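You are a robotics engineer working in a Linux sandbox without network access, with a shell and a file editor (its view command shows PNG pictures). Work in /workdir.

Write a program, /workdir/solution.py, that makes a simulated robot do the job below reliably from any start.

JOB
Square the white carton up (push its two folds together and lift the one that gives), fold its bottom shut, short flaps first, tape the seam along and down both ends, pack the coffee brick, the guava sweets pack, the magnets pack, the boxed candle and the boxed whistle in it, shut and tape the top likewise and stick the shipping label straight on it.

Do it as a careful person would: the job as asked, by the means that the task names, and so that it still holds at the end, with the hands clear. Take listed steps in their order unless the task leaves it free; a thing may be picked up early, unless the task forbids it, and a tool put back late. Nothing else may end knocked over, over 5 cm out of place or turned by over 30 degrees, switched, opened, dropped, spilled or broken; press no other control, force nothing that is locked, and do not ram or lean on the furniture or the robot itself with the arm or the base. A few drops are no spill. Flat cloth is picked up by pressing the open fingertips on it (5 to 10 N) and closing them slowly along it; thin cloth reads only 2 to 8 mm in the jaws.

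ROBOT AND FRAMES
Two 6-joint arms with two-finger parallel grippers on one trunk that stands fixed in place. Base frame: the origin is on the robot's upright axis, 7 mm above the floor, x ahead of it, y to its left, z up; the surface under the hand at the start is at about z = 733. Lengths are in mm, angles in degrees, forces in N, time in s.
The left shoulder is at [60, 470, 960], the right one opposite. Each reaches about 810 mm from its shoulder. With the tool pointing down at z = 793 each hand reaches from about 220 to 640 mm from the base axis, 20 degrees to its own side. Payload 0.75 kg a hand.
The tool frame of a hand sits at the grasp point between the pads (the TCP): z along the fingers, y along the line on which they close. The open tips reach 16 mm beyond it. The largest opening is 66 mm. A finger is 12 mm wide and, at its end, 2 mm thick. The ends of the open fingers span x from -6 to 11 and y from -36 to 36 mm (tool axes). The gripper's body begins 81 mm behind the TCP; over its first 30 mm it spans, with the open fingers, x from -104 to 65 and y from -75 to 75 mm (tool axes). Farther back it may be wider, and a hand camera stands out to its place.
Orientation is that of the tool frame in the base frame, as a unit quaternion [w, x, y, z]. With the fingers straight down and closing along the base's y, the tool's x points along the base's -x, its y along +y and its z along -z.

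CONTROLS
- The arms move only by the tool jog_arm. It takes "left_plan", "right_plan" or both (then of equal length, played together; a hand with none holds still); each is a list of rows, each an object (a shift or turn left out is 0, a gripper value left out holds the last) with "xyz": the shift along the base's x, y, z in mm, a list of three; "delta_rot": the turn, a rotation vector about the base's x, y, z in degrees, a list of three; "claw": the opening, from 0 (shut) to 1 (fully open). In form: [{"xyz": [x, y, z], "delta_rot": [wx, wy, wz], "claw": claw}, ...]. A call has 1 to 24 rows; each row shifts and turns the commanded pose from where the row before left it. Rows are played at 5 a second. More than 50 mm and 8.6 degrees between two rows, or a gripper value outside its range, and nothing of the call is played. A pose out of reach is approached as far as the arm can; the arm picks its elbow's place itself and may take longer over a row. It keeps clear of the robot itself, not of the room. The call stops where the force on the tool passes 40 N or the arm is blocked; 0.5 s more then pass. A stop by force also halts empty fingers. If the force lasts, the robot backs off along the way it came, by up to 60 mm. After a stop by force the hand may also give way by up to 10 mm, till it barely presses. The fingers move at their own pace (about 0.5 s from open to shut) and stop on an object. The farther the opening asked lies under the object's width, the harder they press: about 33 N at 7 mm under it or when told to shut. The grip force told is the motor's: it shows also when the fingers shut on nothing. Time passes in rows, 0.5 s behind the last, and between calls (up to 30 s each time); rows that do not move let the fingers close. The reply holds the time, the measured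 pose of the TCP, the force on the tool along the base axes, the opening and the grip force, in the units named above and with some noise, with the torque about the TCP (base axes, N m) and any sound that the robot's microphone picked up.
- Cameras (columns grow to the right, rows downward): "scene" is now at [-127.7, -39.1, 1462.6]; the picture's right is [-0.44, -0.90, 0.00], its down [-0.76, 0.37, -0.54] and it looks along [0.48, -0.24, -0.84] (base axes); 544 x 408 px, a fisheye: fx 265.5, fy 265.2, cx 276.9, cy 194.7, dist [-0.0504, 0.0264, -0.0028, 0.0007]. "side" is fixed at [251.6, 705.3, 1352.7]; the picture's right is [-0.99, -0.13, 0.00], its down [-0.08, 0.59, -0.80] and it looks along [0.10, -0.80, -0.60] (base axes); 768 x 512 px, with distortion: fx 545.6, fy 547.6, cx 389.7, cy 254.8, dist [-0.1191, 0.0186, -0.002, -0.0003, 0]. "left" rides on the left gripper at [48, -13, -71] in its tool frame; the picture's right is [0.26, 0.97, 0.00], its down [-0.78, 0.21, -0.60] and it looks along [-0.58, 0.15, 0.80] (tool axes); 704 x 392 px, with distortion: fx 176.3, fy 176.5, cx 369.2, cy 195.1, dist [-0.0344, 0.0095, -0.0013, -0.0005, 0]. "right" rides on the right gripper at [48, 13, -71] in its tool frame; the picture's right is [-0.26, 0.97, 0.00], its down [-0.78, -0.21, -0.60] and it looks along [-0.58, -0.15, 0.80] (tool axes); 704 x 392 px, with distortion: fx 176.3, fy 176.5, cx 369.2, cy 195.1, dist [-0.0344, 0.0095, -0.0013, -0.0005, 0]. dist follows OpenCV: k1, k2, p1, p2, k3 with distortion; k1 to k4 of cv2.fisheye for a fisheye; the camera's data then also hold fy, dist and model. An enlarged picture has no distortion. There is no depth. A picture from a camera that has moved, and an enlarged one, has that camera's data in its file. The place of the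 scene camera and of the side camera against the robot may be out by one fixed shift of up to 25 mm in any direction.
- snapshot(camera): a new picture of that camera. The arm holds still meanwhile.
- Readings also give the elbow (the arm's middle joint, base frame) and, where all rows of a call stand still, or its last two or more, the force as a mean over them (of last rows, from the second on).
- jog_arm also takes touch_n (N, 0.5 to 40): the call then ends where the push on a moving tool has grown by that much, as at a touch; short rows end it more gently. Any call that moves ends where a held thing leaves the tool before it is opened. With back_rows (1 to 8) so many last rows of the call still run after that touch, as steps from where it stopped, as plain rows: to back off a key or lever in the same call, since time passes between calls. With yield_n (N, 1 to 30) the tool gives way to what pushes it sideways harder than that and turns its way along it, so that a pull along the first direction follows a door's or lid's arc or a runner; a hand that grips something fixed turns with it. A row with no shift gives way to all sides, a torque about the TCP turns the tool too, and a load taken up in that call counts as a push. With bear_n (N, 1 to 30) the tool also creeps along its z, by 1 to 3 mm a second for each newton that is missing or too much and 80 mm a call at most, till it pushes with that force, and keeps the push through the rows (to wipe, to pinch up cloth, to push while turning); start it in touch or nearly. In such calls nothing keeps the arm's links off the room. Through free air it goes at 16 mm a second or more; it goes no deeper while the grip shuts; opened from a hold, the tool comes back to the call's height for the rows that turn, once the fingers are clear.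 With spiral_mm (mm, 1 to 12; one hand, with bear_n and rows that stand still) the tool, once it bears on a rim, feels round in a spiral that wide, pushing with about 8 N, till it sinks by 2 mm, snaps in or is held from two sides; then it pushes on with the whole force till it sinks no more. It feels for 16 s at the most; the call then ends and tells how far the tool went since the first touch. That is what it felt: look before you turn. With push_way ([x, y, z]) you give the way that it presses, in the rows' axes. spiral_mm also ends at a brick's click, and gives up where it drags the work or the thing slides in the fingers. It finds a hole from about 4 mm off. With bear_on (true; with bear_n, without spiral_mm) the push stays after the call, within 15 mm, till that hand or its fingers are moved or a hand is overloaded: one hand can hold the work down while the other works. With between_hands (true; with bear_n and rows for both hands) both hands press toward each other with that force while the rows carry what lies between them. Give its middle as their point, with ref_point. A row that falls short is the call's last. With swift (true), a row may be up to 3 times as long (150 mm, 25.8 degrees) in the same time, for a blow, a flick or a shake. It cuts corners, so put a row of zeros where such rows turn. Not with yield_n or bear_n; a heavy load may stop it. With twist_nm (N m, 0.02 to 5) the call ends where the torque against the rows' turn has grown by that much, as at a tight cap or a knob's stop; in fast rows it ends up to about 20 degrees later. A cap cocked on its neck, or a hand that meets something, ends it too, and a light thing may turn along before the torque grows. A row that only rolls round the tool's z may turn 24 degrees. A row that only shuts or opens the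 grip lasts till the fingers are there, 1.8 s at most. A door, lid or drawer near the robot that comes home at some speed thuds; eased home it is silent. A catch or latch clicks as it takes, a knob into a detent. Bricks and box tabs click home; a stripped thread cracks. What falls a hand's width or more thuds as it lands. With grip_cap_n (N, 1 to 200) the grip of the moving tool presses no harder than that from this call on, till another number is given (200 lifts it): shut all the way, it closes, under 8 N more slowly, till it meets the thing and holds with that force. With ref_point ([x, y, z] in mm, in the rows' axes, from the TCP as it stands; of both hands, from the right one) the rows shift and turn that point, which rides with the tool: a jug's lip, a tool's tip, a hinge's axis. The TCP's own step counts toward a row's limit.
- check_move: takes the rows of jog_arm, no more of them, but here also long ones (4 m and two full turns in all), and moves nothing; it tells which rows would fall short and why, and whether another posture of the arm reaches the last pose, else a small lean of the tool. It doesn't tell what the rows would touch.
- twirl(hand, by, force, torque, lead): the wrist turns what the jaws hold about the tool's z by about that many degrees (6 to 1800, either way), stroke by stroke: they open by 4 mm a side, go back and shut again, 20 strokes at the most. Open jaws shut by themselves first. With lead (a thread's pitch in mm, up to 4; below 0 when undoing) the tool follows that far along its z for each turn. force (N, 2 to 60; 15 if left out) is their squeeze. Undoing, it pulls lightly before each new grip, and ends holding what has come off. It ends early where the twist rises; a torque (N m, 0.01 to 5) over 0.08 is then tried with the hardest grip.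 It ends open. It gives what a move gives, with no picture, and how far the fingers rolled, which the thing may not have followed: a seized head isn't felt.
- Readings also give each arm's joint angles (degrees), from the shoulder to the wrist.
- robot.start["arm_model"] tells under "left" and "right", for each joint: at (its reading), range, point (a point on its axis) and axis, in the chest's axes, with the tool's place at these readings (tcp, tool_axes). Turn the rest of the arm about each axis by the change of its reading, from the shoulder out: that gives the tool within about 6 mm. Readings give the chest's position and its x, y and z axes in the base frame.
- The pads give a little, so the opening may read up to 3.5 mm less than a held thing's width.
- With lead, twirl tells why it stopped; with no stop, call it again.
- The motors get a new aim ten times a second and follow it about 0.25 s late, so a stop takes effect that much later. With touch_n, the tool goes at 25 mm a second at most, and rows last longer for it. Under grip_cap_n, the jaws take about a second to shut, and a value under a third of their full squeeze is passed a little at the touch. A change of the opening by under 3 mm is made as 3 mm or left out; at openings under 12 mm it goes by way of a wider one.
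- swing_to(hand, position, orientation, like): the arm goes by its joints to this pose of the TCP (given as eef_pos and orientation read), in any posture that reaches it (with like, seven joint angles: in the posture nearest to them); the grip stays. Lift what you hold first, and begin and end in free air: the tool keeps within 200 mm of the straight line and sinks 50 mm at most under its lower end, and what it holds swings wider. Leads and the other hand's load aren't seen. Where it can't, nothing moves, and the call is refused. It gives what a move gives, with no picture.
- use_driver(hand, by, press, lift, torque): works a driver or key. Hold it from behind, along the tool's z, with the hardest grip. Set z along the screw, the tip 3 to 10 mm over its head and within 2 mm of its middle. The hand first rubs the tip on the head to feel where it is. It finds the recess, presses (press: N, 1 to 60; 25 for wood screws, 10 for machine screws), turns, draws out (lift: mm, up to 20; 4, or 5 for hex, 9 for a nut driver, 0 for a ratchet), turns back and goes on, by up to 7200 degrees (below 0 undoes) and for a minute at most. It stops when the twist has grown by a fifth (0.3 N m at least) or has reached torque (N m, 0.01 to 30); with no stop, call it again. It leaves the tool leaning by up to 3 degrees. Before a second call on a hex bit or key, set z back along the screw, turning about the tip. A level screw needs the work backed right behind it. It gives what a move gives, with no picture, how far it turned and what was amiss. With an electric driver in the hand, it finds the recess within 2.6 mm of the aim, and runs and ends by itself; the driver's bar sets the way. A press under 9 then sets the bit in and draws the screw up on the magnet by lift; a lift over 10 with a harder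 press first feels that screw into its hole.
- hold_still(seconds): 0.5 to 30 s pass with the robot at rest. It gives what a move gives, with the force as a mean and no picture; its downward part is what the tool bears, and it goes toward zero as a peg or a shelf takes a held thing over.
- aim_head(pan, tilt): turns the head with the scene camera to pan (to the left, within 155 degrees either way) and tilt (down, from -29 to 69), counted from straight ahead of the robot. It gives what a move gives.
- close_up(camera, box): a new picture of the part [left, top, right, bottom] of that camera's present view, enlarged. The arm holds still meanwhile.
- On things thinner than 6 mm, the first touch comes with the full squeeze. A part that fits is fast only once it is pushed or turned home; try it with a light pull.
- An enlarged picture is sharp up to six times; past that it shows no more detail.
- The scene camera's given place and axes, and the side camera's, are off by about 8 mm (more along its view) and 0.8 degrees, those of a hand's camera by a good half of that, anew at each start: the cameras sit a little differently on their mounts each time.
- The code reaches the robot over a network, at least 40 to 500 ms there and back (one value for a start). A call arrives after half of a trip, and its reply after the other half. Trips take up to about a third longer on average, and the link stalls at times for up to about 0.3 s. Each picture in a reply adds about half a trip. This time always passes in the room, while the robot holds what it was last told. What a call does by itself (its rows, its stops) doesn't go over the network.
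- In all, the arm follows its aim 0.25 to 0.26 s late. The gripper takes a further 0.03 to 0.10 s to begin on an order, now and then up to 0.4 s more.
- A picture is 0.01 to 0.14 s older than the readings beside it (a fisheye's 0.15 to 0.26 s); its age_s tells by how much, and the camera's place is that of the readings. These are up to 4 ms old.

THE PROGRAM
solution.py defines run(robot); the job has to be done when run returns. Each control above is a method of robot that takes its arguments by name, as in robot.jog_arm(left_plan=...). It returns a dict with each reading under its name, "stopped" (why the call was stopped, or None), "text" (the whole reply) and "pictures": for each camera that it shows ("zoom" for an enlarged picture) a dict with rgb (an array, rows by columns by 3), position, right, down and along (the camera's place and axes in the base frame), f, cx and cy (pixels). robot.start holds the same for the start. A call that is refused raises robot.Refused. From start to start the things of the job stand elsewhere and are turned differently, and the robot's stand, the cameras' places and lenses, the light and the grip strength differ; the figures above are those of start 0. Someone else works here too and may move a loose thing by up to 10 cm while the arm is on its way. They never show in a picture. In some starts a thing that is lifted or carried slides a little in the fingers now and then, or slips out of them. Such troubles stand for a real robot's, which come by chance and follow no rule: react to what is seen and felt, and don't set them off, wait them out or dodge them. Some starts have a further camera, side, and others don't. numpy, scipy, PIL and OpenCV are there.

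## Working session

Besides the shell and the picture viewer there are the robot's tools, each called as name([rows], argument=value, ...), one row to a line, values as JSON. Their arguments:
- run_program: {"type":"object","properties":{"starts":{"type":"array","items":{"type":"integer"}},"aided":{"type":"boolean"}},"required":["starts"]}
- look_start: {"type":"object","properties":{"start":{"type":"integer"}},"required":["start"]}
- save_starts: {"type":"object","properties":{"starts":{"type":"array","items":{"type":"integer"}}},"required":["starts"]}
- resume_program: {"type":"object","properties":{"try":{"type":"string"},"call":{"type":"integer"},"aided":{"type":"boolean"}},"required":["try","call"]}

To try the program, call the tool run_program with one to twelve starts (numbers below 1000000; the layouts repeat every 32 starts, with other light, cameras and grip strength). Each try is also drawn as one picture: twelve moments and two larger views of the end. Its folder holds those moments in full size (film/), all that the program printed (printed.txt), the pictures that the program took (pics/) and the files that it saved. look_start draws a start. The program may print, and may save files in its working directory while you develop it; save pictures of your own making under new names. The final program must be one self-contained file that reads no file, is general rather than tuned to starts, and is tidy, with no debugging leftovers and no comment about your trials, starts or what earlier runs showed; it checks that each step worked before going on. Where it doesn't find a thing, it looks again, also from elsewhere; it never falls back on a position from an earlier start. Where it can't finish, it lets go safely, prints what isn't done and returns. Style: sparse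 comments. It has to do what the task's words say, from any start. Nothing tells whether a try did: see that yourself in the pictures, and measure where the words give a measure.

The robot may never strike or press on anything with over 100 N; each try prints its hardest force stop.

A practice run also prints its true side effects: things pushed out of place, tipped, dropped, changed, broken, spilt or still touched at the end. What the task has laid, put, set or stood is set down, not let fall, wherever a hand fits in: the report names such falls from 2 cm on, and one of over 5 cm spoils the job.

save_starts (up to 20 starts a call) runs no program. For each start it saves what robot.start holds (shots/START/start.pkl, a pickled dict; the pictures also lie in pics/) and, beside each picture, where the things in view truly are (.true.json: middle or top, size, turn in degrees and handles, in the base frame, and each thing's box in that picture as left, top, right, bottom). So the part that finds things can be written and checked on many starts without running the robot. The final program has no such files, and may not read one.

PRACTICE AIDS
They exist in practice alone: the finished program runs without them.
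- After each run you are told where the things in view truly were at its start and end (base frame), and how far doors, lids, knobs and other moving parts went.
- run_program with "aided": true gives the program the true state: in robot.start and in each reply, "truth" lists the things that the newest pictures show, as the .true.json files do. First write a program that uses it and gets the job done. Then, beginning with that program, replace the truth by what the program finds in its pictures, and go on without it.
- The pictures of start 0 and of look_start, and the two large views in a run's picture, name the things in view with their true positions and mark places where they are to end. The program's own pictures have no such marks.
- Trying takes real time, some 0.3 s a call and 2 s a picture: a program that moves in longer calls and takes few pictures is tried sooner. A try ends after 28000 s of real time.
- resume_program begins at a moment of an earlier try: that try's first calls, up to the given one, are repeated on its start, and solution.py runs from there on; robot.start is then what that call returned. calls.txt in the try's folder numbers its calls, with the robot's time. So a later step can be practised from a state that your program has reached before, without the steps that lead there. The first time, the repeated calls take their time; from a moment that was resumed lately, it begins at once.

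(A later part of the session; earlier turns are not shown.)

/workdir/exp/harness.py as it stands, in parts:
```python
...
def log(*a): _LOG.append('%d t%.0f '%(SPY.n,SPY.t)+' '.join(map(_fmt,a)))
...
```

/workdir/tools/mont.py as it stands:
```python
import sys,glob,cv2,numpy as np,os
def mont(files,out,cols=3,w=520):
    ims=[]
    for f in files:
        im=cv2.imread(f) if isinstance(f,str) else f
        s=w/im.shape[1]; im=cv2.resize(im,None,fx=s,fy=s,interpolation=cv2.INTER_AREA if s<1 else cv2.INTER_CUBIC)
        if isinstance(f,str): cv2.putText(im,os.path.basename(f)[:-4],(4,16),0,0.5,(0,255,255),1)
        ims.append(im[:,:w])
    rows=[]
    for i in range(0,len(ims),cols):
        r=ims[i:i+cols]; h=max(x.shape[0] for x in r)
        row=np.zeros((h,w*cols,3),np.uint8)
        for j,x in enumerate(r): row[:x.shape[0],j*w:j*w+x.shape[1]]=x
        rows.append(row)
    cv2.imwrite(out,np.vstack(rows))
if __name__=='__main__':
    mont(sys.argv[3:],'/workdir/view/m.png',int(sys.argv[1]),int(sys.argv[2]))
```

run_program(starts=[114,115,116,117,118,120,121,122,124,125,126,138], aided=true)

```text
start 114: the program ran to its end; ended at 2292 s after 1138 calls; force stops 0; side effects: none; picture: runs/118_start114/film.png
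truly, at the start (base frame, mm): white carton middle [383.0, 28.0, 738.0], turned -105.0 degrees; coffee brick middle [281.0, 229.0, 754.0], turned -75.0 degrees; white carton inside top [339.0, 40.0, 825.0], turned -105.0 degrees; guava sweets pack middle [390.0, 253.0, 751.0], turned -36.0 degrees; magnets pack middle [561.0, 367.0, 748.0], turned -166.0 degrees; boxed candle middle [491.0, 234.0, 755.0], turned 93.0 degrees; boxed whistle middle [606.0, 98.0, 753.0], turned -35.0 degrees; shipping label middle [595.0, -158.0, 812.0], turned -94.0 degrees; white carton back wall middle [339.0, -136.0, 748.0], turned to 178.0 degrees (shut 90.0, open 0.0); white carton back bottom flap middle [248.0, -112.0, 748.0], turned to 0.0 degrees (shut 90.0, open 0.0); white carton left wall middle [392.0, 62.0, 745.0], turned to 2.0 degrees (shut 90.0, open 0.0); white carton front bottom flap middle [292.0, 52.0, 738.0], turned to 0.0 degrees (shut 90.0, open 0.0); white carton right wall middle [330.0, -170.0, 741.0], turned to 2.0 degrees (shut 90.0, open 0.0); white carton back top flap middle [429.0, -160.0, 748.0], turned to 0.0 degrees (shut 90.0, open 0.0); white carton left bottom flap middle [305.0, 85.0, 745.0], turned to 0.0 degrees (shut 90.0, open 0.0); white carton front top flap middle [473.0, 4.0, 738.0], turned to 0.0 degrees (shut 90.0, open 0.0)
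truly, at the end (base frame, mm): white carton middle [468.0, -169.0, 789.0], turned -71.0 degrees; coffee brick middle [403.0, -132.0, 761.0], turned 112.0 degrees; white carton inside top [386.0, -198.0, 744.0], turned -71.0 degrees; guava sweets pack middle [438.0, -241.0, 758.0], turned 110.0 degrees; magnets pack middle [401.0, -137.0, 791.0], turned -68.0 degrees; boxed candle middle [335.0, -156.0, 763.0], turned -70.0 degrees; boxed whistle middle [363.0, -246.0, 760.0], turned -62.0 degrees; shipping label middle [595.0, -158.0, 812.0], turned -94.0 degrees; white carton right top flap middle [412.0, -276.0, 836.0], turned to 90.0 degrees (shut 90.0, open 0.0); white carton back top flap middle [347.0, -219.0, 839.0], turned to 90.1 degrees (shut 90.0, open 0.0); white carton right wall middle [427.0, -316.0, 789.0], turned to 87.7 degrees (shut 90.0, open 0.0); white carton back wall middle [306.0, -233.0, 789.0], turned to 92.3 degrees (shut 90.0, open 0.0); red tape gun middle [492.0, -432.0, 765.0], turned -6.0 degrees; white carton front top flap middle [427.0, -183.0, 839.0], turned to 90.3 degrees (shut 90.0, open 0.0); white carton right bottom flap middle [412.0, -276.0, 742.0], turned to 89.7 degrees (shut 90.0, open 0.0)
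truly, parts that move: white carton back wall turns from 90 (shut) to 0 (open) degrees: 178 at the start, 84.1 to 178 on the way, 92.3 at the end; white carton back bottom flap turns from 90 (shut) to 0 (open) degrees: 0 at the start, -1 to 90.3 on the way, 90 at the end; white carton left wall turns from 90 (shut) to 0 (open) degrees: 2 at the start, 2 to 95.9 on the way, 87.7 at the end; white carton front bottom flap turns from 90 (shut) to 0 (open) degrees: 0 at the start, -2.4 to 90.3 on the way, 90 at the end; white carton right wall turns from 90 (shut) to 0 (open) degrees: 2 at the start, 2 to 95.9 on the way, 87.7 at the end; white carton back top flap turns from 90 (shut) to 0 (open) degrees: 0 at the start, -0.7 to 90.3 on the way, 90.1 at the end; white carton left bottom flap turns from 90 (shut) to 0 (open) degrees: 0 at the start, 0 to 95.4 on the way, 89.7 at the end; white carton front top flap turns from 90 (shut) to 0 (open) degrees: 0 at the start, -1.3 to 90.3 on the way, 90.3 at the end
Failed('the left arm does not reach')

start 115: the program ran to its end; ended at 1207 s after 603 calls; force stops 1, the hardest at 40 N; side effects: none; picture: runs/118_start115/film.png
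truly, at the start (base frame, mm): white carton middle [434.0, 76.0, 745.0], turned -78.0 degrees; coffee brick middle [260.0, 247.0, 761.0], turned -95.0 degrees; white carton inside top [390.0, 67.0, 832.0], turned -78.0 degrees; guava sweets pack middle [376.0, 397.0, 758.0], turned 126.0 degrees; magnets pack middle [559.0, 414.0, 755.0], turned 133.0 degrees; boxed candle middle [474.0, 308.0, 762.0], turned 11.0 degrees; boxed whistle middle [365.0, 279.0, 760.0], turned -151.0 degrees; shipping label middle [674.0, -162.0, 818.0], turned -71.0 degrees; white carton front bottom flap middle [342.0, 56.0, 745.0], turned to 0.0 degrees (shut 90.0, open 0.0); white carton back bottom flap middle [378.0, -110.0, 755.0], turned to 0.0 degrees (shut 90.0, open 0.0); white carton left bottom flap middle [338.0, 91.0, 752.0], turned to 0.0 degrees (shut 90.0, open 0.0); white carton back wall middle [470.0, -90.0, 755.0], turned to 178.0 degrees (shut 90.0, open 0.0); white carton left wall middle [426.0, 110.0, 752.0], turned to 2.0 degrees (shut 90.0, open 0.0); white carton front top flap middle [525.0, 96.0, 745.0], turned to 0.0 degrees (shut 90.0, open 0.0); white carton left top flap middle [514.0, 129.0, 752.0], turned to 0.0 degrees (shut 90.0, open 0.0); white carton back top flap middle [561.0, -70.0, 755.0], turned to 0.0 degrees (shut 90.0, open 0.0)
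truly, at the end (base frame, mm): white carton middle [429.0, -52.0, 795.0], turned -75.0 degrees; coffee brick middle [367.0, -11.0, 768.0], turned 105.0 degrees; white carton inside top [345.0, -74.0, 751.0], turned -75.0 degrees; guava sweets pack middle [394.0, -119.0, 765.0], turned -75.0 degrees; magnets pack middle [365.0, -10.0, 798.0], turned 113.0 degrees; boxed candle middle [296.0, -34.0, 769.0], turned -76.0 degrees; boxed whistle middle [322.0, -124.0, 767.0], turned -71.0 degrees; shipping label middle [312.0, -89.0, 848.0], turned 13.0 degrees; red tape gun middle [438.0, -347.0, 772.0], turned 20.0 degrees; white carton right top flap middle [365.0, -153.0, 842.0], turned to 90.0 degrees (shut 90.0, open 0.0); white carton right wall middle [378.0, -194.0, 795.0], turned to 88.4 degrees (shut 90.0, open 0.0)
truly, parts that move: white carton front bottom flap turns from 90 (shut) to 0 (open) degrees: 0 at the start, -2.2 to 90.3 on the way, 90 at the end; white carton back bottom flap turns from 90 (shut) to 0 (open) degrees: 0 at the start, -1 to 90.3 on the way, 90 at the end; white carton left bottom flap turns from 90 (shut) to 0 (open) degrees: 0 at the start, 0 to 93.6 on the way, 89.7 at the end; white carton back wall turns from 90 (shut) to 0 (open) degrees: 178 at the start, 83.9 to 178 on the way, 91.6 at the end; white carton left wall turns from 90 (shut) to 0 (open) degrees: 2 at the start, 2 to 96.2 on the way, 88.4 at the end; white carton front top flap turns from 90 (shut) to 0 (open) degrees: 0 at the start, -1.5 to 90.3 on the way, 90.2 at the end; white carton left top flap turns from 90 (shut) to 0 (open) degrees: 0 at the start, -0.4 to 94.4 on the way, 90 at the end; white carton back top flap turns from 90 (shut) to 0 (open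) degrees: 0 at the start, -0.3 to 90.3 on the way, 90.2 at the end

start 116: the program ran to its end; ended at 911 s after 440 calls; force stops 0; side effects: none; picture: runs/118_start116/film.png
truly, at the start (base frame, mm): white carton middle [378.0, 31.0, 735.0], turned -87.0 degrees; coffee brick middle [221.0, 313.0, 751.0], turned -93.0 degrees; white carton inside top [333.0, 28.0, 822.0], turned -87.0 degrees; guava sweets pack middle [391.0, 402.0, 748.0], turned 105.0 degrees; magnets pack middle [347.0, 297.0, 745.0], turned -7.0 degrees; boxed candle middle [566.0, 318.0, 752.0], turned -45.0 degrees; boxed whistle middle [580.0, 218.0, 750.0], turned -71.0 degrees; shipping label middle [600.0, -158.0, 808.0], turned -68.0 degrees; white carton back bottom flap middle [293.0, -144.0, 745.0], turned to 0.0 degrees (shut 90.0, open 0.0); white carton front bottom flap middle [284.0, 26.0, 735.0], turned to 0.0 degrees (shut 90.0, open 0.0); white carton left bottom flap middle [286.0, 61.0, 742.0], turned to 0.0 degrees (shut 90.0, open 0.0); white carton back wall middle [387.0, -139.0, 745.0], turned to 178.0 degrees (shut 90.0, open 0.0); white carton left wall middle [376.0, 66.0, 742.0], turned to 2.0 degrees (shut 90.0, open 0.0); white carton back top flap middle [481.0, -134.0, 745.0], turned to 0.0 degrees (shut 90.0, open 0.0); white carton front top flap middle [472.0, 36.0, 735.0], turned to 0.0 degrees (shut 90.0, open 0.0); white carton left top flap middle [466.0, 71.0, 742.0], turned to 0.0 degrees (shut 90.0, open 0.0)
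truly, at the end (base frame, mm): white carton middle [427.0, 29.0, 786.0], turned -84.0 degrees; coffee brick middle [221.0, 313.0, 751.0], turned -93.0 degrees; white carton inside top [341.0, 20.0, 741.0], turned -84.0 degrees; guava sweets pack middle [380.0, -33.0, 755.0], turned -84.0 degrees; magnets pack middle [347.0, 297.0, 745.0], turned -7.0 degrees; boxed candle middle [299.0, 70.0, 759.0], turned 95.0 degrees; boxed whistle middle [309.0, -28.0, 757.0], turned -79.0 degrees; shipping label middle [600.0, -158.0, 808.0], turned -68.0 degrees; white carton left top flap middle [329.0, 138.0, 876.0], turned to 0.0 degrees (shut 90.0, open 0.0); red tape gun middle [495.0, -357.0, 762.0], turned -8.0 degrees
truly, parts that move: white carton back bottom flap turns from 90 (shut) to 0 (open) degrees: 0 at the start, -0.3 to 90.3 on the way, 90.2 at the end; white carton front bottom flap turns from 90 (shut) to 0 (open) degrees: 0 at the start, -2.6 to 90.3 on the way, 90.2 at the end; white carton left bottom flap turns from 90 (shut) to 0 (open) degrees: 0 at the start, 0 to 95 on the way, 89.9 at the end; white carton back wall turns from 90 (shut) to 0 (open) degrees: 178 at the start, 84.9 to 178 on the way, 92.2 at the end; white carton left wall turns from 90 (shut) to 0 (open) degrees: 2 at the start, 2 to 95.1 on the way, 87.8 at the end; white carton back top flap turns from 90 (shut) to 0 (open) degrees: 0 at the start, 0 to 2.3 on the way, 0.9 at the end; white carton front top flap turns from 90 (shut) to 0 (open) degrees: 0 at the start, -1.7 to 0.8 on the way, 0.7 at the end; white carton left top flap turns from 90 (shut) to 0 (open) degrees: 0 at the start, 0 to 0 on the way, 0 at the end
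Failed('a move was out of reach')

start 117: the program ran to its end; ended at 1309 s after 611 calls; force stops 0; side effects: none; picture: runs/118_start117/film.png
truly, at the start (base frame, mm): white carton middle [391.0, 68.0, 744.0], turned -98.0 degrees; coffee brick middle [323.0, 245.0, 760.0], turned 175.0 degrees; white carton inside top [347.0, 75.0, 831.0], turned -98.0 degrees; guava sweets pack middle [274.0, 395.0, 757.0], turned -53.0 degrees; magnets pack middle [401.0, 388.0, 754.0], turned 34.0 degrees; boxed candle middle [526.0, 245.0, 761.0], turned 12.0 degrees; boxed whistle middle [583.0, 33.0, 759.0], turned -5.0 degrees; shipping label middle [589.0, -177.0, 817.0], turned -127.0 degrees; red tape gun middle [417.0, -395.0, 771.0], turned 2.0 degrees; white carton left wall middle [396.0, 103.0, 751.0], turned to 2.0 degrees (shut 90.0, open 0.0); white carton left bottom flap middle [307.0, 116.0, 751.0], turned to 0.0 degrees (shut 90.0, open 0.0); white carton left top flap middle [485.0, 89.0, 751.0], turned to 0.0 degrees (shut 90.0, open 0.0); white carton front bottom flap middle [298.0, 82.0, 744.0], turned to 0.0 degrees (shut 90.0, open 0.0); white carton front top flap middle [484.0, 54.0, 744.0], turned to 0.0 degrees (shut 90.0, open 0.0); leaflet middle [742.0, 125.0, 875.0], turned -93.0 degrees
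truly, at the end (base frame, mm): white carton middle [420.0, 123.0, 794.0], turned -70.0 degrees; coffee brick middle [354.0, 161.0, 767.0], turned 114.0 degrees; white carton inside top [339.0, 94.0, 750.0], turned -70.0 degrees; guava sweets pack middle [390.0, 52.0, 764.0], turned 109.0 degrees; magnets pack middle [354.0, 154.0, 797.0], turned -71.0 degrees; boxed candle middle [289.0, 130.0, 768.0], turned -69.0 degrees; boxed whistle middle [320.0, 42.0, 766.0], turned -69.0 degrees; shipping label middle [307.0, 76.0, 847.0], turned 20.0 degrees; red tape gun middle [426.0, -396.0, 771.0], turned 2.0 degrees; white carton left top flap middle [315.0, 165.0, 841.0], turned to 89.9 degrees (shut 90.0, open 0.0); white carton left wall middle [298.0, 205.0, 794.0], turned to 87.7 degrees (shut 90.0, open 0.0)
truly, parts that move: white carton left wall turns from 90 (shut) to 0 (open) degrees: 2 at the start, 2 to 92.8 on the way, 87.7 at the end; white carton left bottom flap turns from 90 (shut) to 0 (open) degrees: 0 at the start, 0 to 93.8 on the way, 89.7 at the end; white carton left top flap turns from 90 (shut) to 0 (open) degrees: 0 at the start, -2.4 to 94 on the way, 89.9 at the end; white carton front bottom flap turns from 90 (shut) to 0 (open) degrees: 0 at the start, -2.7 to 90.3 on the way, 90 at the end; white carton front top flap turns from 90 (shut) to 0 (open) degrees: 0 at the start, -1.5 to 90.3 on the way, 90.2 at the end; white carton right top flap turns from 90 (shut) to 0 (open) degrees: -0 at the start, -3.1 to 121.2 on the way, 89.9 at the end; white carton right wall turns from 90 (shut) to 0 (open) degrees: 2 at the start, 2 to 90.8 on the way, 87.7 at the end; white carton back top flap turns from 90 (shut) to 0 (open) degrees: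 0 at the start, -1 to 90.3 on the way, 90.2 at the end

start 118: the program ran to its end; ended at 1332 s after 689 calls; force stops 0; side effects: none; picture: runs/118_start118/film.png
truly, at the start (base frame, mm): white carton middle [428.0, -30.0, 740.0], turned -93.0 degrees; coffee brick middle [273.0, 204.0, 756.0], turned -102.0 degrees; white carton inside top [383.0, -27.0, 827.0], turned -93.0 degrees; guava sweets pack middle [392.0, 288.0, 753.0], turned 140.0 degrees; magnets pack middle [436.0, 171.0, 750.0], turned 114.0 degrees; boxed candle middle [539.0, 291.0, 757.0], turned -97.0 degrees; boxed whistle middle [613.0, 75.0, 755.0], turned -148.0 degrees; shipping label middle [666.0, -241.0, 814.0], turned -82.0 degrees; white carton back bottom flap middle [326.0, -195.0, 750.0], turned to 0.0 degrees (shut 90.0, open 0.0); white carton front bottom flap middle [334.0, -25.0, 740.0], turned to 0.0 degrees (shut 90.0, open 0.0); white carton back wall middle [420.0, -199.0, 750.0], turned to 178.0 degrees (shut 90.0, open 0.0); white carton left bottom flap middle [340.0, 10.0, 747.0], turned to 0.0 degrees (shut 90.0, open 0.0); white carton left wall middle [430.0, 6.0, 747.0], turned to 2.0 degrees (shut 90.0, open 0.0); white carton back top flap middle [514.0, -204.0, 750.0], turned to 0.0 degrees (shut 90.0, open 0.0); white carton front top flap middle [522.0, -34.0, 740.0], turned to 0.0 degrees (shut 90.0, open 0.0); white carton left top flap middle [519.0, 1.0, 747.0], turned to 0.0 degrees (shut 90.0, open 0.0)
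truly, at the end (base frame, mm): white carton middle [434.0, -57.0, 791.0], turned -72.0 degrees; coffee brick middle [368.0, -21.0, 763.0], turned 108.0 degrees; white carton inside top [351.0, -83.0, 746.0], turned -72.0 degrees; guava sweets pack middle [400.0, -130.0, 760.0], turned -73.0 degrees; magnets pack middle [363.0, -27.0, 793.0], turned -72.0 degrees; boxed candle middle [301.0, -46.0, 764.0], turned 106.0 degrees; boxed whistle middle [328.0, -135.0, 762.0], turned -72.0 degrees; shipping label middle [312.0, -100.0, 843.0], turned 19.0 degrees; red tape gun middle [528.0, -445.0, 767.0], turned 10.0 degrees; white carton right top flap middle [375.0, -161.0, 838.0], turned to 89.9 degrees (shut 90.0, open 0.0); white carton right wall middle [390.0, -202.0, 791.0], turned to 88.0 degrees (shut 90.0, open 0.0)
truly, parts that move: white carton back bottom flap turns from 90 (shut) to 0 (open) degrees: 0 at the start, -1.5 to 90.3 on the way, 90 at the end; white carton front bottom flap turns from 90 (shut) to 0 (open) degrees: 0 at the start, -2.7 to 90.2 on the way, 90 at the end; white carton back wall turns from 90 (shut) to 0 (open) degrees: 178 at the start, 84.5 to 178 on the way, 92 at the end; white carton left bottom flap turns from 90 (shut) to 0 (open) degrees: 0 at the start, 0 to 92.3 on the way, 89.7 at the end; white carton left wall turns from 90 (shut) to 0 (open) degrees: 2 at the start, 2 to 95.5 on the way, 88 at the end; white carton back top flap turns from 90 (shut) to 0 (open) degrees: 0 at the start, 0 to 90 on the way, 90 at the end; white carton front top flap turns from 90 (shut) to 0 (open) degrees: 0 at the start, -0.8 to 90.3 on the way, 90.1 at the end; white carton left top flap turns from 90 (shut) to 0 (open) degrees: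 0 at the start, -2.3 to 94.9 on the way, 89.9 at the end

start 120: the program ran to its end; ended at 1456 s after 612 calls; force stops 0; side effects: none; picture: runs/118_start120/film.png
truly, at the start (base frame, mm): white carton middle [345.0, 18.0, 749.0], turned -77.0 degrees; coffee brick middle [311.0, 240.0, 766.0], turned -94.0 degrees; white carton inside top [301.0, 8.0, 836.0], turned -77.0 degrees; guava sweets pack middle [528.0, 241.0, 763.0], turned 4.0 degrees; magnets pack middle [571.0, 63.0, 760.0], turned 42.0 degrees; boxed candle middle [348.0, 372.0, 767.0], turned 169.0 degrees; boxed whistle middle [646.0, 154.0, 765.0], turned -101.0 degrees; shipping label middle [645.0, -213.0, 823.0], turned -77.0 degrees; white carton back wall middle [382.0, -148.0, 759.0], turned to 178.0 degrees (shut 90.0, open 0.0); white carton back bottom flap middle [290.0, -169.0, 759.0], turned to 0.0 degrees (shut 90.0, open 0.0); white carton back top flap middle [473.0, -128.0, 759.0], turned to 0.0 degrees (shut 90.0, open 0.0); white carton front bottom flap middle [253.0, -3.0, 749.0], turned to 0.0 degrees (shut 90.0, open 0.0); white carton left wall middle [337.0, 52.0, 756.0], turned to 2.0 degrees (shut 90.0, open 0.0); white carton left bottom flap middle [249.0, 32.0, 756.0], turned to 0.0 degrees (shut 90.0, open 0.0); white carton front top flap middle [436.0, 38.0, 749.0], turned to 0.0 degrees (shut 90.0, open 0.0); white carton left top flap middle [425.0, 72.0, 756.0], turned to 0.0 degrees (shut 90.0, open 0.0)
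truly, at the end (base frame, mm): white carton middle [427.0, -38.0, 800.0], turned -69.0 degrees; coffee brick middle [356.0, -3.0, 773.0], turned 113.0 degrees; white carton inside top [346.0, -69.0, 755.0], turned -69.0 degrees; guava sweets pack middle [396.0, -107.0, 770.0], turned -68.0 degrees; magnets pack middle [355.0, -6.0, 803.0], turned -68.0 degrees; boxed whistle middle [324.0, -118.0, 771.0], turned -63.0 degrees; shipping label middle [308.0, -84.0, 852.0], turned 21.0 degrees; red tape gun middle [475.0, -439.0, 777.0], turned 26.0 degrees; white carton right top flap middle [375.0, -146.0, 847.0], turned to 90.0 degrees (shut 90.0, open 0.0); white carton right wall middle [392.0, -186.0, 800.0], turned to 88.1 degrees (shut 90.0, open 0.0)
truly, parts that move: white carton back wall turns from 90 (shut) to 0 (open) degrees: 178 at the start, 86 to 178 on the way, 91.9 at the end; white carton back bottom flap turns from 90 (shut) to 0 (open) degrees: 0 at the start, -1.5 to 90.3 on the way, 90 at the end; white carton back top flap turns from 90 (shut) to 0 (open) degrees: 0 at the start, 0 to 90.3 on the way, 90.2 at the end; white carton front bottom flap turns from 90 (shut) to 0 (open) degrees: 0 at the start, -2.6 to 90.3 on the way, 90 at the end; white carton left wall turns from 90 (shut) to 0 (open) degrees: 2 at the start, 2 to 94 on the way, 88.1 at the end; white carton left bottom flap turns from 90 (shut) to 0 (open) degrees: 0 at the start, 0 to 94 on the way, 89.7 at the end; white carton front top flap turns from 90 (shut) to 0 (open) degrees: 0 at the start, -0.4 to 90.3 on the way, 90.2 at the end; white carton left top flap turns from 90 (shut) to 0 (open) degrees: 0 at the start, -1 to 94.9 on the way, 90 at the end

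start 121: the program ran to its end; ended at 1328 s after 666 calls; force stops 0; side effects: none; picture: runs/118_start121/film.png
truly, at the start (base frame, mm): white carton middle [395.0, 13.0, 745.0], turned -90.0 degrees; coffee brick middle [256.0, 289.0, 761.0], turned -104.0 degrees; white carton inside top [351.0, 13.0, 831.0], turned -90.0 degrees; guava sweets pack middle [348.0, 287.0, 758.0], turned -90.0 degrees; magnets pack middle [485.0, 209.0, 755.0], turned 142.0 degrees; boxed candle middle [566.0, 366.0, 762.0], turned -109.0 degrees; boxed whistle middle [623.0, 103.0, 760.0], turned -153.0 degrees; shipping label middle [568.0, -212.0, 818.0], turned -81.0 degrees; white carton back bottom flap middle [302.0, -157.0, 755.0], turned to 0.0 degrees (shut 90.0, open 0.0); white carton back wall middle [395.0, -157.0, 755.0], turned to 178.0 degrees (shut 90.0, open 0.0); white carton front bottom flap middle [301.0, 13.0, 745.0], turned to 0.0 degrees (shut 90.0, open 0.0); white carton left bottom flap middle [305.0, 48.0, 752.0], turned to 0.0 degrees (shut 90.0, open 0.0); white carton left wall middle [395.0, 48.0, 752.0], turned to 2.0 degrees (shut 90.0, open 0.0); white carton back top flap middle [489.0, -157.0, 755.0], turned to 0.0 degrees (shut 90.0, open 0.0); white carton front top flap middle [489.0, 13.0, 745.0], turned to 0.0 degrees (shut 90.0, open 0.0); white carton left top flap middle [485.0, 48.0, 752.0], turned to 0.0 degrees (shut 90.0, open 0.0)
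truly, at the end (base frame, mm): white carton middle [426.0, -44.0, 795.0], turned -70.0 degrees; coffee brick middle [358.0, -9.0, 768.0], turned 111.0 degrees; white carton inside top [344.0, -74.0, 751.0], turned -70.0 degrees; guava sweets pack middle [397.0, -118.0, 765.0], turned -72.0 degrees; magnets pack middle [362.0, -13.0, 798.0], turned 110.0 degrees; boxed candle middle [295.0, -37.0, 769.0], turned 109.0 degrees; boxed whistle middle [326.0, -128.0, 767.0], turned -60.0 degrees; shipping label middle [311.0, -91.0, 848.0], turned 21.0 degrees; red tape gun middle [508.0, -415.0, 772.0], turned -9.0 degrees; white carton right top flap middle [372.0, -152.0, 842.0], turned to 89.9 degrees (shut 90.0, open 0.0); white carton right wall middle [388.0, -192.0, 795.0], turned to 87.7 degrees (shut 90.0, open 0.0)
truly, parts that move: white carton back bottom flap turns from 90 (shut) to 0 (open) degrees: 0 at the start, -0.2 to 90.3 on the way, 90 at the end; white carton back wall turns from 90 (shut) to 0 (open) degrees: 178 at the start, 83.4 to 178 on the way, 92.3 at the end; white carton front bottom flap turns from 90 (shut) to 0 (open) degrees: 0 at the start, -2.5 to 90.3 on the way, 90 at the end; white carton left bottom flap turns from 90 (shut) to 0 (open) degrees: 0 at the start, 0 to 95 on the way, 89.7 at the end; white carton left wall turns from 90 (shut) to 0 (open) degrees: 2 at the start, 2 to 96.6 on the way, 87.7 at the end; white carton back top flap turns from 90 (shut) to 0 (open) degrees: 0 at the start, 0 to 90.2 on the way, 90.2 at the end; white carton front top flap turns from 90 (shut) to 0 (open) degrees: 0 at the start, -1.7 to 90.3 on the way, 90.2 at the end; white carton left top flap turns from 90 (shut) to 0 (open) degrees: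 0 at the start, 0 to 95.6 on the way, 89.9 at the end

start 122: the program ran to its end; ended at 1235 s after 607 calls; force stops 0; side effects: none; picture: runs/118_start122/film.png
truly, at the start (base frame, mm): white carton middle [328.0, 127.0, 732.0], turned -88.0 degrees; coffee brick middle [263.0, 316.0, 749.0], turned 77.0 degrees; white carton inside top [283.0, 126.0, 819.0], turned -88.0 degrees; guava sweets pack middle [501.0, 290.0, 746.0], turned 170.0 degrees; magnets pack middle [332.0, 463.0, 743.0], turned -79.0 degrees; boxed candle middle [534.0, 440.0, 750.0], turned -81.0 degrees; boxed whistle middle [549.0, 101.0, 748.0], turned -11.0 degrees; shipping label middle [614.0, -105.0, 806.0], turned -82.0 degrees; red tape gun middle [488.0, -350.0, 760.0], turned 40.0 degrees; white carton left wall middle [326.0, 162.0, 739.0], turned to 2.0 degrees (shut 90.0, open 0.0); white carton left top flap middle [416.0, 166.0, 739.0], turned to 0.0 degrees (shut 90.0, open 0.0); white carton left bottom flap middle [236.0, 159.0, 739.0], turned to 0.0 degrees (shut 90.0, open 0.0); white carton front top flap middle [421.0, 131.0, 732.0], turned to 0.0 degrees (shut 90.0, open 0.0); leaflet middle [722.0, 293.0, 863.0], turned -84.0 degrees; white carton front bottom flap middle [234.0, 124.0, 732.0], turned to 0.0 degrees (shut 90.0, open 0.0)
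truly, at the end (base frame, mm): white carton middle [433.0, 62.0, 783.0], turned -74.0 degrees; coffee brick middle [369.0, 104.0, 756.0], turned -72.0 degrees; white carton inside top [350.0, 38.0, 738.0], turned -74.0 degrees; guava sweets pack middle [398.0, -4.0, 753.0], turned -74.0 degrees; magnets pack middle [367.0, 101.0, 786.0], turned 107.0 degrees; boxed candle middle [299.0, 81.0, 757.0], turned 103.0 degrees; boxed whistle middle [326.0, -14.0, 755.0], turned -69.0 degrees; shipping label middle [315.0, 21.0, 836.0], turned 16.0 degrees; red tape gun middle [490.0, -348.0, 760.0], turned 40.0 degrees
truly, parts that move: white carton left wall turns from 90 (shut) to 0 (open) degrees: 2 at the start, 2 to 94 on the way, 87.7 at the end; white carton left top flap turns from 90 (shut) to 0 (open) degrees: 0 at the start, -1.5 to 94.4 on the way, 89.9 at the end; white carton left bottom flap turns from 90 (shut) to 0 (open) degrees: 0 at the start, 0 to 93.7 on the way, 89.7 at the end; white carton front top flap turns from 90 (shut) to 0 (open) degrees: 0 at the start, -2.2 to 90.3 on the way, 90.2 at the end; white carton front bottom flap turns from 90 (shut) to 0 (open) degrees: 0 at the start, -2.5 to 90.3 on the way, 90 at the end; white carton right top flap turns from 90 (shut) to 0 (open) degrees: -0 at the start, -5.9 to 122.9 on the way, 89.9 at the end; white carton back wall turns from 90 (shut) to 0 (open) degrees: 178 at the start, 86 to 178 on the way, 92.3 at the end; white carton right wall turns from 90 (shut) to 0 (open) degrees: 2 at the start, 2 to 88.4 on the way, 87.7 at the end

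start 124: the program ran to its end; ended at 1554 s after 739 calls; force stops 0; side effects: none; picture: runs/118_start124/film.png
truly, at the start (base frame, mm): white carton middle [420.0, -140.0, 748.0], turned -104.0 degrees; coffee brick middle [367.0, 105.0, 764.0], turned -104.0 degrees; white carton inside top [377.0, -129.0, 834.0], turned -104.0 degrees; guava sweets pack middle [454.0, 84.0, 761.0], turned -104.0 degrees; magnets pack middle [539.0, 53.0, 758.0], turned -102.0 degrees; boxed candle middle [653.0, 119.0, 765.0], turned 39.0 degrees; boxed whistle middle [597.0, -248.0, 763.0], turned -21.0 degrees; shipping label middle [576.0, -409.0, 821.0], turned -104.0 degrees; white carton front bottom flap middle [329.0, -117.0, 748.0], turned to 0.0 degrees (shut 90.0, open 0.0); white carton back bottom flap middle [289.0, -282.0, 758.0], turned to 0.0 degrees (shut 90.0, open 0.0); white carton left bottom flap middle [341.0, -84.0, 755.0], turned to 0.0 degrees (shut 90.0, open 0.0); white carton back wall middle [380.0, -305.0, 758.0], turned to 178.0 degrees (shut 90.0, open 0.0); white carton left wall middle [429.0, -105.0, 755.0], turned to 2.0 degrees (shut 90.0, open 0.0); white carton front top flap middle [512.0, -162.0, 748.0], turned to 0.0 degrees (shut 90.0, open 0.0); white carton left top flap middle [516.0, -127.0, 755.0], turned to 0.0 degrees (shut 90.0, open 0.0); white carton back top flap middle [471.0, -327.0, 758.0], turned to 0.0 degrees (shut 90.0, open 0.0)
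truly, at the end (base frame, mm): white carton middle [488.0, -47.0, 798.0], turned -72.0 degrees; coffee brick middle [426.0, -12.0, 771.0], turned -73.0 degrees; white carton inside top [405.0, -73.0, 754.0], turned -72.0 degrees; guava sweets pack middle [456.0, -119.0, 768.0], turned -73.0 degrees; magnets pack middle [423.0, -10.0, 801.0], turned 110.0 degrees; boxed candle middle [354.0, -35.0, 772.0], turned 107.0 degrees; boxed whistle middle [385.0, -128.0, 770.0], turned 108.0 degrees; shipping label middle [369.0, -90.0, 851.0], turned 18.0 degrees; red tape gun middle [358.0, -568.0, 775.0], turned -3.0 degrees; white carton right top flap middle [428.0, -152.0, 845.0], turned to 89.9 degrees (shut 90.0, open 0.0); label feeder middle [601.0, -415.0, 783.0], turned -104.0 degrees; white carton right wall middle [443.0, -192.0, 798.0], turned to 87.8 degrees (shut 90.0, open 0.0)
truly, parts that move: white carton front bottom flap turns from 90 (shut) to 0 (open) degrees: 0 at the start, -2.6 to 90.3 on the way, 90 at the end; white carton back bottom flap turns from 90 (shut) to 0 (open) degrees: 0 at the start, -1.5 to 90.3 on the way, 90 at the end; white carton left bottom flap turns from 90 (shut) to 0 (open) degrees: 0 at the start, 0 to 93.5 on the way, 89.7 at the end; white carton back wall turns from 90 (shut) to 0 (open) degrees: 178 at the start, 87.6 to 178 on the way, 92.2 at the end; white carton left wall turns from 90 (shut) to 0 (open) degrees: 2 at the start, 2 to 92.4 on the way, 87.8 at the end; white carton front top flap turns from 90 (shut) to 0 (open) degrees: 0 at the start, -1.9 to 90.3 on the way, 90.1 at the end; white carton left top flap turns from 90 (shut) to 0 (open) degrees: 0 at the start, 0 to 93.7 on the way, 89.9 at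 the end; white carton back top flap turns from 90 (shut) to 0 (open) degrees: 0 at the start, -0.3 to 90.3 on the way, 90.2 at the end

start 125: the program ran to its end; ended at 2447 s after 1206 calls; force stops 1, the hardest at 42 N; side effects: none; picture: runs/118_start125/film.png
truly, at the start (base frame, mm): white carton middle [438.0, 77.0, 745.0], turned -111.0 degrees; coffee brick middle [246.0, 283.0, 761.0], turned -76.0 degrees; white carton inside top [397.0, 93.0, 831.0], turned -111.0 degrees; guava sweets pack middle [327.0, 433.0, 758.0], turned 104.0 degrees; magnets pack middle [354.0, 306.0, 755.0], turned 115.0 degrees; boxed candle middle [458.0, 441.0, 762.0], turned -100.0 degrees; boxed whistle middle [653.0, 172.0, 760.0], turned -25.0 degrees; shipping label middle [633.0, -91.0, 818.0], turned -85.0 degrees; white carton back bottom flap middle [289.0, -47.0, 754.0], turned to 0.0 degrees (shut 90.0, open 0.0); white carton back wall middle [376.0, -82.0, 754.0], turned to 178.0 degrees (shut 90.0, open 0.0); white carton front bottom flap middle [351.0, 111.0, 745.0], turned to 0.0 degrees (shut 90.0, open 0.0); white carton left bottom flap middle [367.0, 142.0, 751.0], turned to 0.0 degrees (shut 90.0, open 0.0); white carton left wall middle [451.0, 109.0, 751.0], turned to 2.0 degrees (shut 90.0, open 0.0); white carton back top flap middle [464.0, -116.0, 754.0], turned to 0.0 degrees (shut 90.0, open 0.0); white carton front top flap middle [526.0, 42.0, 745.0], turned to 0.0 degrees (shut 90.0, open 0.0); white carton left top flap middle [535.0, 77.0, 751.0], turned to 0.0 degrees (shut 90.0, open 0.0)
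truly, at the end (base frame, mm): white carton middle [444.0, -178.0, 795.0], turned -74.0 degrees; coffee brick middle [387.0, -138.0, 768.0], turned -74.0 degrees; white carton inside top [361.0, -201.0, 751.0], turned -74.0 degrees; magnets pack middle [378.0, -143.0, 798.0], turned 101.0 degrees; boxed whistle middle [338.0, -252.0, 767.0], turned -73.0 degrees; shipping label middle [633.0, -91.0, 818.0], turned -85.0 degrees; white carton right top flap middle [381.0, -280.0, 842.0], turned to 90.0 degrees (shut 90.0, open 0.0); white carton right wall middle [394.0, -321.0, 795.0], turned to 88.3 degrees (shut 90.0, open 0.0); white carton back top flap middle [320.0, -218.0, 846.0], turned to 90.2 degrees (shut 90.0, open 0.0); white carton back wall middle [278.0, -229.0, 795.0], turned to 91.7 degrees (shut 90.0, open 0.0); white carton front top flap middle [403.0, -190.0, 846.0], turned to 90.2 degrees (shut 90.0, open 0.0); red tape gun middle [521.0, -332.0, 772.0], turned 35.0 degrees
truly, parts that move: white carton back bottom flap turns from 90 (shut) to 0 (open) degrees: 0 at the start, -1 to 90.3 on the way, 90 at the end; white carton back wall turns from 90 (shut) to 0 (open) degrees: 178 at the start, 84.7 to 178 on the way, 91.7 at the end; white carton front bottom flap turns from 90 (shut) to 0 (open) degrees: 0 at the start, -1.7 to 90.3 on the way, 90 at the end; white carton left bottom flap turns from 90 (shut) to 0 (open) degrees: 0 at the start, 0 to 95.3 on the way, 89.7 at the end; white carton left wall turns from 90 (shut) to 0 (open) degrees: 2 at the start, 2 to 95.3 on the way, 88.3 at the end; white carton back top flap turns from 90 (shut) to 0 (open) degrees: 0 at the start, -0.2 to 90.3 on the way, 90.2 at the end; white carton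 front top flap turns from 90 (shut) to 0 (open) degrees: 0 at the start, -2.9 to 90.3 on the way, 90.2 at the end; white carton left top flap turns from 90 (shut) to 0 (open) degrees: 0 at the start, 0 to 91 on the way, 90 at the end
Failed('the right hand is held up')

start 126: the program ran to its end; ended at 1350 s after 708 calls; force stops 0; side effects: none; picture: runs/118_start126/film.png
truly, at the start (base frame, mm): white carton middle [368.0, -60.0, 748.0], turned -76.0 degrees; coffee brick middle [316.0, 168.0, 765.0], turned -97.0 degrees; white carton inside top [325.0, -71.0, 835.0], turned -76.0 degrees; guava sweets pack middle [392.0, 150.0, 762.0], turned -101.0 degrees; magnets pack middle [530.0, 173.0, 759.0], turned -165.0 degrees; boxed candle middle [540.0, 258.0, 766.0], turned 3.0 degrees; boxed whistle middle [653.0, 212.0, 764.0], turned -140.0 degrees; shipping label middle [601.0, -312.0, 822.0], turned -109.0 degrees; white carton back wall middle [410.0, -224.0, 758.0], turned to 178.0 degrees (shut 90.0, open 0.0); white carton back bottom flap middle [320.0, -247.0, 758.0], turned to 0.0 degrees (shut 90.0, open 0.0); white carton back top flap middle [501.0, -201.0, 758.0], turned to 0.0 degrees (shut 90.0, open 0.0); white carton left wall middle [360.0, -26.0, 755.0], turned to 2.0 degrees (shut 90.0, open 0.0); white carton front bottom flap middle [277.0, -83.0, 748.0], turned to 0.0 degrees (shut 90.0, open 0.0); white carton front top flap middle [459.0, -36.0, 748.0], turned to 0.0 degrees (shut 90.0, open 0.0); white carton left bottom flap middle [272.0, -48.0, 755.0], turned to 0.0 degrees (shut 90.0, open 0.0); white carton left top flap middle [447.0, -3.0, 755.0], turned to 0.0 degrees (shut 90.0, open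 0.0)
truly, at the end (base frame, mm): white carton middle [454.0, -54.0, 799.0], turned -73.0 degrees; coffee brick middle [394.0, -15.0, 772.0], turned 109.0 degrees; white carton inside top [371.0, -79.0, 754.0], turned -73.0 degrees; guava sweets pack middle [422.0, -125.0, 769.0], turned -73.0 degrees; magnets pack middle [392.0, -19.0, 802.0], turned 108.0 degrees; boxed candle middle [324.0, -40.0, 773.0], turned -74.0 degrees; boxed whistle middle [351.0, -132.0, 771.0], turned -67.0 degrees; shipping label middle [335.0, -95.0, 851.0], turned 17.0 degrees; red tape gun middle [490.0, -534.0, 776.0], turned 4.0 degrees; white carton right top flap middle [393.0, -158.0, 846.0], turned to 89.9 degrees (shut 90.0, open 0.0); white carton right wall middle [407.0, -199.0, 799.0], turned to 87.7 degrees (shut 90.0, open 0.0)
truly, parts that move: white carton back wall turns from 90 (shut) to 0 (open) degrees: 178 at the start, 83.4 to 178 on the way, 92.3 at the end; white carton back bottom flap turns from 90 (shut) to 0 (open) degrees: 0 at the start, -1.1 to 90.3 on the way, 90 at the end; white carton back top flap turns from 90 (shut) to 0 (open) degrees: 0 at the start, -0.2 to 90.3 on the way, 90.2 at the end; white carton left wall turns from 90 (shut) to 0 (open) degrees: 2 at the start, 2 to 96.6 on the way, 87.7 at the end; white carton front bottom flap turns from 90 (shut) to 0 (open) degrees: 0 at the start, -2.1 to 90.3 on the way, 90 at the end; white carton front top flap turns from 90 (shut) to 0 (open) degrees: 0 at the start, -0.9 to 90.3 on the way, 90.1 at the end; white carton left bottom flap turns from 90 (shut) to 0 (open) degrees: 0 at the start, 0 to 94 on the way, 89.7 at the end; white carton left top flap turns from 90 (shut) to 0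 (open) degrees: 0 at the start, 0 to 93.7 on the way, 89.9 at the end

start 138: the program ran to its end; ended at 1443 s after 710 calls; force stops 0; side effects: none; picture: runs/118_start138/film.png
truly, at the start (base frame, mm): white carton middle [303.0, 73.0, 742.0], turned -64.0 degrees; coffee brick middle [242.0, 323.0, 758.0], turned -76.0 degrees; white carton inside top [263.0, 54.0, 829.0], turned -64.0 degrees; guava sweets pack middle [359.0, 272.0, 755.0], turned -9.0 degrees; magnets pack middle [571.0, 12.0, 752.0], turned 57.0 degrees; boxed candle middle [523.0, 150.0, 759.0], turned -161.0 degrees; boxed whistle middle [524.0, 295.0, 757.0], turned 56.0 degrees; shipping label middle [598.0, -163.0, 815.0], turned -122.0 degrees; white carton left top flap middle [368.0, 144.0, 749.0], turned to 0.0 degrees (shut 90.0, open 0.0); white carton front top flap middle [387.0, 114.0, 742.0], turned to 0.0 degrees (shut 90.0, open 0.0); white carton left wall middle [288.0, 105.0, 749.0], turned to 2.0 degrees (shut 90.0, open 0.0); red tape gun middle [501.0, -344.0, 769.0], turned 3.0 degrees
truly, at the end (base frame, mm): white carton middle [432.0, 139.0, 793.0], turned -68.0 degrees; coffee brick middle [367.0, 170.0, 765.0], turned -64.0 degrees; white carton inside top [351.0, 107.0, 748.0], turned -68.0 degrees; guava sweets pack middle [405.0, 60.0, 762.0], turned 111.0 degrees; magnets pack middle [364.0, 167.0, 795.0], turned 111.0 degrees; boxed candle middle [299.0, 142.0, 766.0], turned 111.0 degrees; boxed whistle middle [332.0, 53.0, 764.0], turned 115.0 degrees; shipping label middle [320.0, 92.0, 846.0], turned 21.0 degrees; white carton left top flap middle [325.0, 177.0, 839.0], turned to 90.0 degrees (shut 90.0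, open 0.0); white carton left wall middle [307.0, 217.0, 793.0], turned to 87.7 degrees (shut 90.0, open 0.0); red tape gun middle [495.0, -338.0, 769.0], turned 2.0 degrees
truly, parts that move: white carton left top flap turns from 90 (shut) to 0 (open) degrees: 0 at the start, 0 to 96 on the way, 90 at the end; white carton front top flap turns from 90 (shut) to 0 (open) degrees: 0 at the start, -3.3 to 90.3 on the way, 90.2 at the end; white carton left wall turns from 90 (shut) to 0 (open) degrees: 2 at the start, 2 to 98.3 on the way, 87.7 at the end; white carton right bottom flap turns from 90 (shut) to 0 (open) degrees: -0 at the start, -0 to 124.3 on the way, 89.7 at the end; white carton right wall turns from 90 (shut) to 0 (open) degrees: 2 at the start, 2 to 93.3 on the way, 87.7 at the end; white carton back bottom flap turns from 90 (shut) to 0 (open) degrees: 0 at the start, -1.3 to 90.3 on the way, 90 at the end; white carton back wall turns from 90 (shut) to 0 (open) degrees: 178 at the start, 81.7 to 178 on the way, 92.3 at the end; white carton back top flap turns from 90 (shut) to 0 (open) degrees: 0 at the start, -1 to 90.3 on the way, 90.3 at the end
```

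```bash
cd /workdir; cat > tools/t.sh <<'E'
#!/bin/bash
for d in /workdir/runs/$1_start*; do o=$(grep "TROUBLE\|GAVE" $d/log.txt | sed -E 's/ t[0-9]+ TROUBLE//; s/; the commanded pose is now the measured one//; s/:[0-9]+//g; s/>line>move//' | cut -c1-${W:-150}); [ -n "$o" ] && echo "== ${d##*start}" && echo "$o"; done
E
chmod +x tools/t.sh; tools/t.sh 118
```

```text
== 114
540 the tape does not cover the seam and both ends tape_seam
642 the tape does not cover the seam and both ends tape_seam
752 the tape does not cover the seam and both ends tape_seam
858 the tape does not cover the seam and both ends tape_seam
958 the tape does not cover the seam and both ends tape_seam
1069 the tape does not cover the seam and both ends tape_seam
1118 the left arm does not reach tape_seam>lay_tape>press_seam>fly
1138 t2292 GAVE UP Failed('the left arm does not reach') main>attempt>attempt>tape_seam>lay_tape>press_seam>fly
== 115
231 a move was stopped in row 2 (right hand): the force on the tool passed its limit at 40 N (the readings are from after the stop) tape_seam>return_g
== 116
334 a move was out of reach fill>pack_one>move_aside>pick
348 a move was out of reach fill>pack_one>move_aside>pick
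362 a move was out of reach fill>pack_one>move_aside>pick
383 the left hand is held up fill>pack_one>move_aside>pick>approach
397 a move was out of reach fill>pack_one>move_aside>pick
415 the left hand is held up fill>pack_one>move_aside>pick>approach
429 a move was out of reach fill>pack_one>move_aside>pick
440 t911 GAVE UP Failed('a move was out of reach') main>attempt>attempt>fill>pack_one>move_aside>pick
== 118
386 the magnets pack is not to be seen fill>pack_one>pick>see_thing
== 121
403 a move was stopped in row 5 (left hand): the held thing left the tool fill>pack_one>pick
== 124
89 the coffee brick is not to be seen make_room>move_aside>pick>see_thing
== 125
541 the tape does not cover the seam and both ends tape_seam
655 the tape does not cover the seam and both ends tape_seam
765 the tape does not cover the seam and both ends tape_seam
879 the tape does not cover the seam and both ends tape_seam
989 the tape does not cover the seam and both ends tape_seam
1096 the tape does not cover the seam and both ends tape_seam
1190 the right hand is held up tape_seam>return_gun>approach
1206 t2447 GAVE UP Failed('the right hand is held up') main>attempt>attempt>tape_seam>return_gun>approach
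== 126
47 the guava sweets pack is not to be seen make_room>move_aside>pick>see_thing
```

```bash
cd /workdir && grep -h " tape (" runs/118_start114/log.txt runs/118_start125/log.txt | cut -c1-200; python3 tools/mont.py 2 700 $(ls runs/118_start114/v_*tape.jpg | head -4) $(ls runs/118_start125/v_*tape.jpg | head -4)
```

```text
235 t481 tape (5 9 15 20 25 29 32 35 36 38 38 39 0 0 11 11) (4 4 3 7 17 19 25 35 39 43 44 44 0 0 46 41) (42 43 43 44 43 43 41 39 31 22 14 0 51 49 0 0)
540 t1056 tape (9 15 19 23 27 31 33 34 37 37 38 38 0 0 16 23) (0 0 0 0 0 0 0 0 0 0 0 0 0 0 35 33) (0 0 0 0 0 0 0 0 0 0 0 0 50 51 0 0)
642 t1276 tape (9 14 18 23 26 30 33 34 37 37 38 38 0 0 17 25) (0 0 0 0 0 0 0 0 0 0 0 0 0 0 37 32) (0 0 0 0 0 0 0 0 0 0 0 0 51 50 0 0)
752 t1496 tape (8 13 18 22 26 30 33 34 36 37 38 38 0 0 18 25) (0 0 0 0 0 0 0 0 0 0 0 0 0 0 36 33) (0 0 0 0 0 0 0 0 0 0 0 0 52 50 0 0)
858 t1708 tape (8 13 17 21 25 29 32 33 36 37 38 38 0 0 17 24) (0 0 0 0 0 0 0 0 0 0 0 0 0 0 37 32) (0 0 0 0 0 0 0 0 0 0 0 0 50 50 0 0)
958 t1928 tape (6 11 15 20 24 28 31 33 35 37 37 38 0 0 18 25) (0 0 0 0 0 0 0 0 0 0 0 0 0 0 36 33) (0 0 0 0 0 0 0 0 0 0 0 0 51 49 0 0)
1069 t2156 tape (5 9 14 18 23 26 30 32 34 36 37 38 0 0 19 25) (0 0 0 0 0 0 0 0 0 0 0 0 0 0 37 33) (0 0 0 0 0 0 0 0 0 0 0 0 52 49 0 0)
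244 t509 tape (1 3 6 10 16 21 25 28 32 35 36 38 0 0 14 14) (9 12 15 19 25 32 35 36 38 40 41 42 0 0 49 49) (42 43 43 43 43 41 40 39 34 19 21 0 53 55 0 0)
541 t1107 tape (10 12 16 19 22 25 28 32 34 35 37 37 0 0 23 30) (0 0 0 0 0 0 0 0 0 0 0 0 0 0 46 39) (0 0 0 0 0 0 0 0 0 0 0 0 54 52 0 0)
655 t1336 tape (9 11 15 19 21 24 28 31 34 35 36 38 0 0 22 29) (0 0 0 0 0 0 0 0 0 0 0 0 0 0 46 39) (0 0 0 0 0 0 0 0 0 0 0 0 53 53 0 0)
765 t1558 tape (9 11 14 18 21 23 27 30 34 34 35 37 0 0 21 28) (0 0 0 0 0 0 0 0 0 0 0 0 0 0 44 37) (0 0 0 0 0 0 0 0 0 0 0 0 52 54 0 0)
879 t1782 tape (9 11 13 16 19 22 25 28 32 34 35 37 0 0 21 27) (0 0 0 0 0 0 0 0 0 0 0 0 0 0 45 37) (0 0 0 0 0 0 0 0 0 0 0 0 54 53 0 0)
989 t2005 tape (9 10 12 15 19 21 24 27 31 35 35 36 0 0 20 28) (0 0 0 0 0 0 0 0 0 0 0 0 0 0 44 36) (0 0 0 0 0 0 0 0 0 0 0 0 53 54 0 0)
1096 t2222 tape (10 10 12 15 19 21 24 26 31 33 34 36 0 0 21 27) (0 0 0 0 0 0 0 0 0 0 0 0 0 0 44 37) (0 0 0 0 0 0 0 0 0 0 0 0 54 53 0 0)
```

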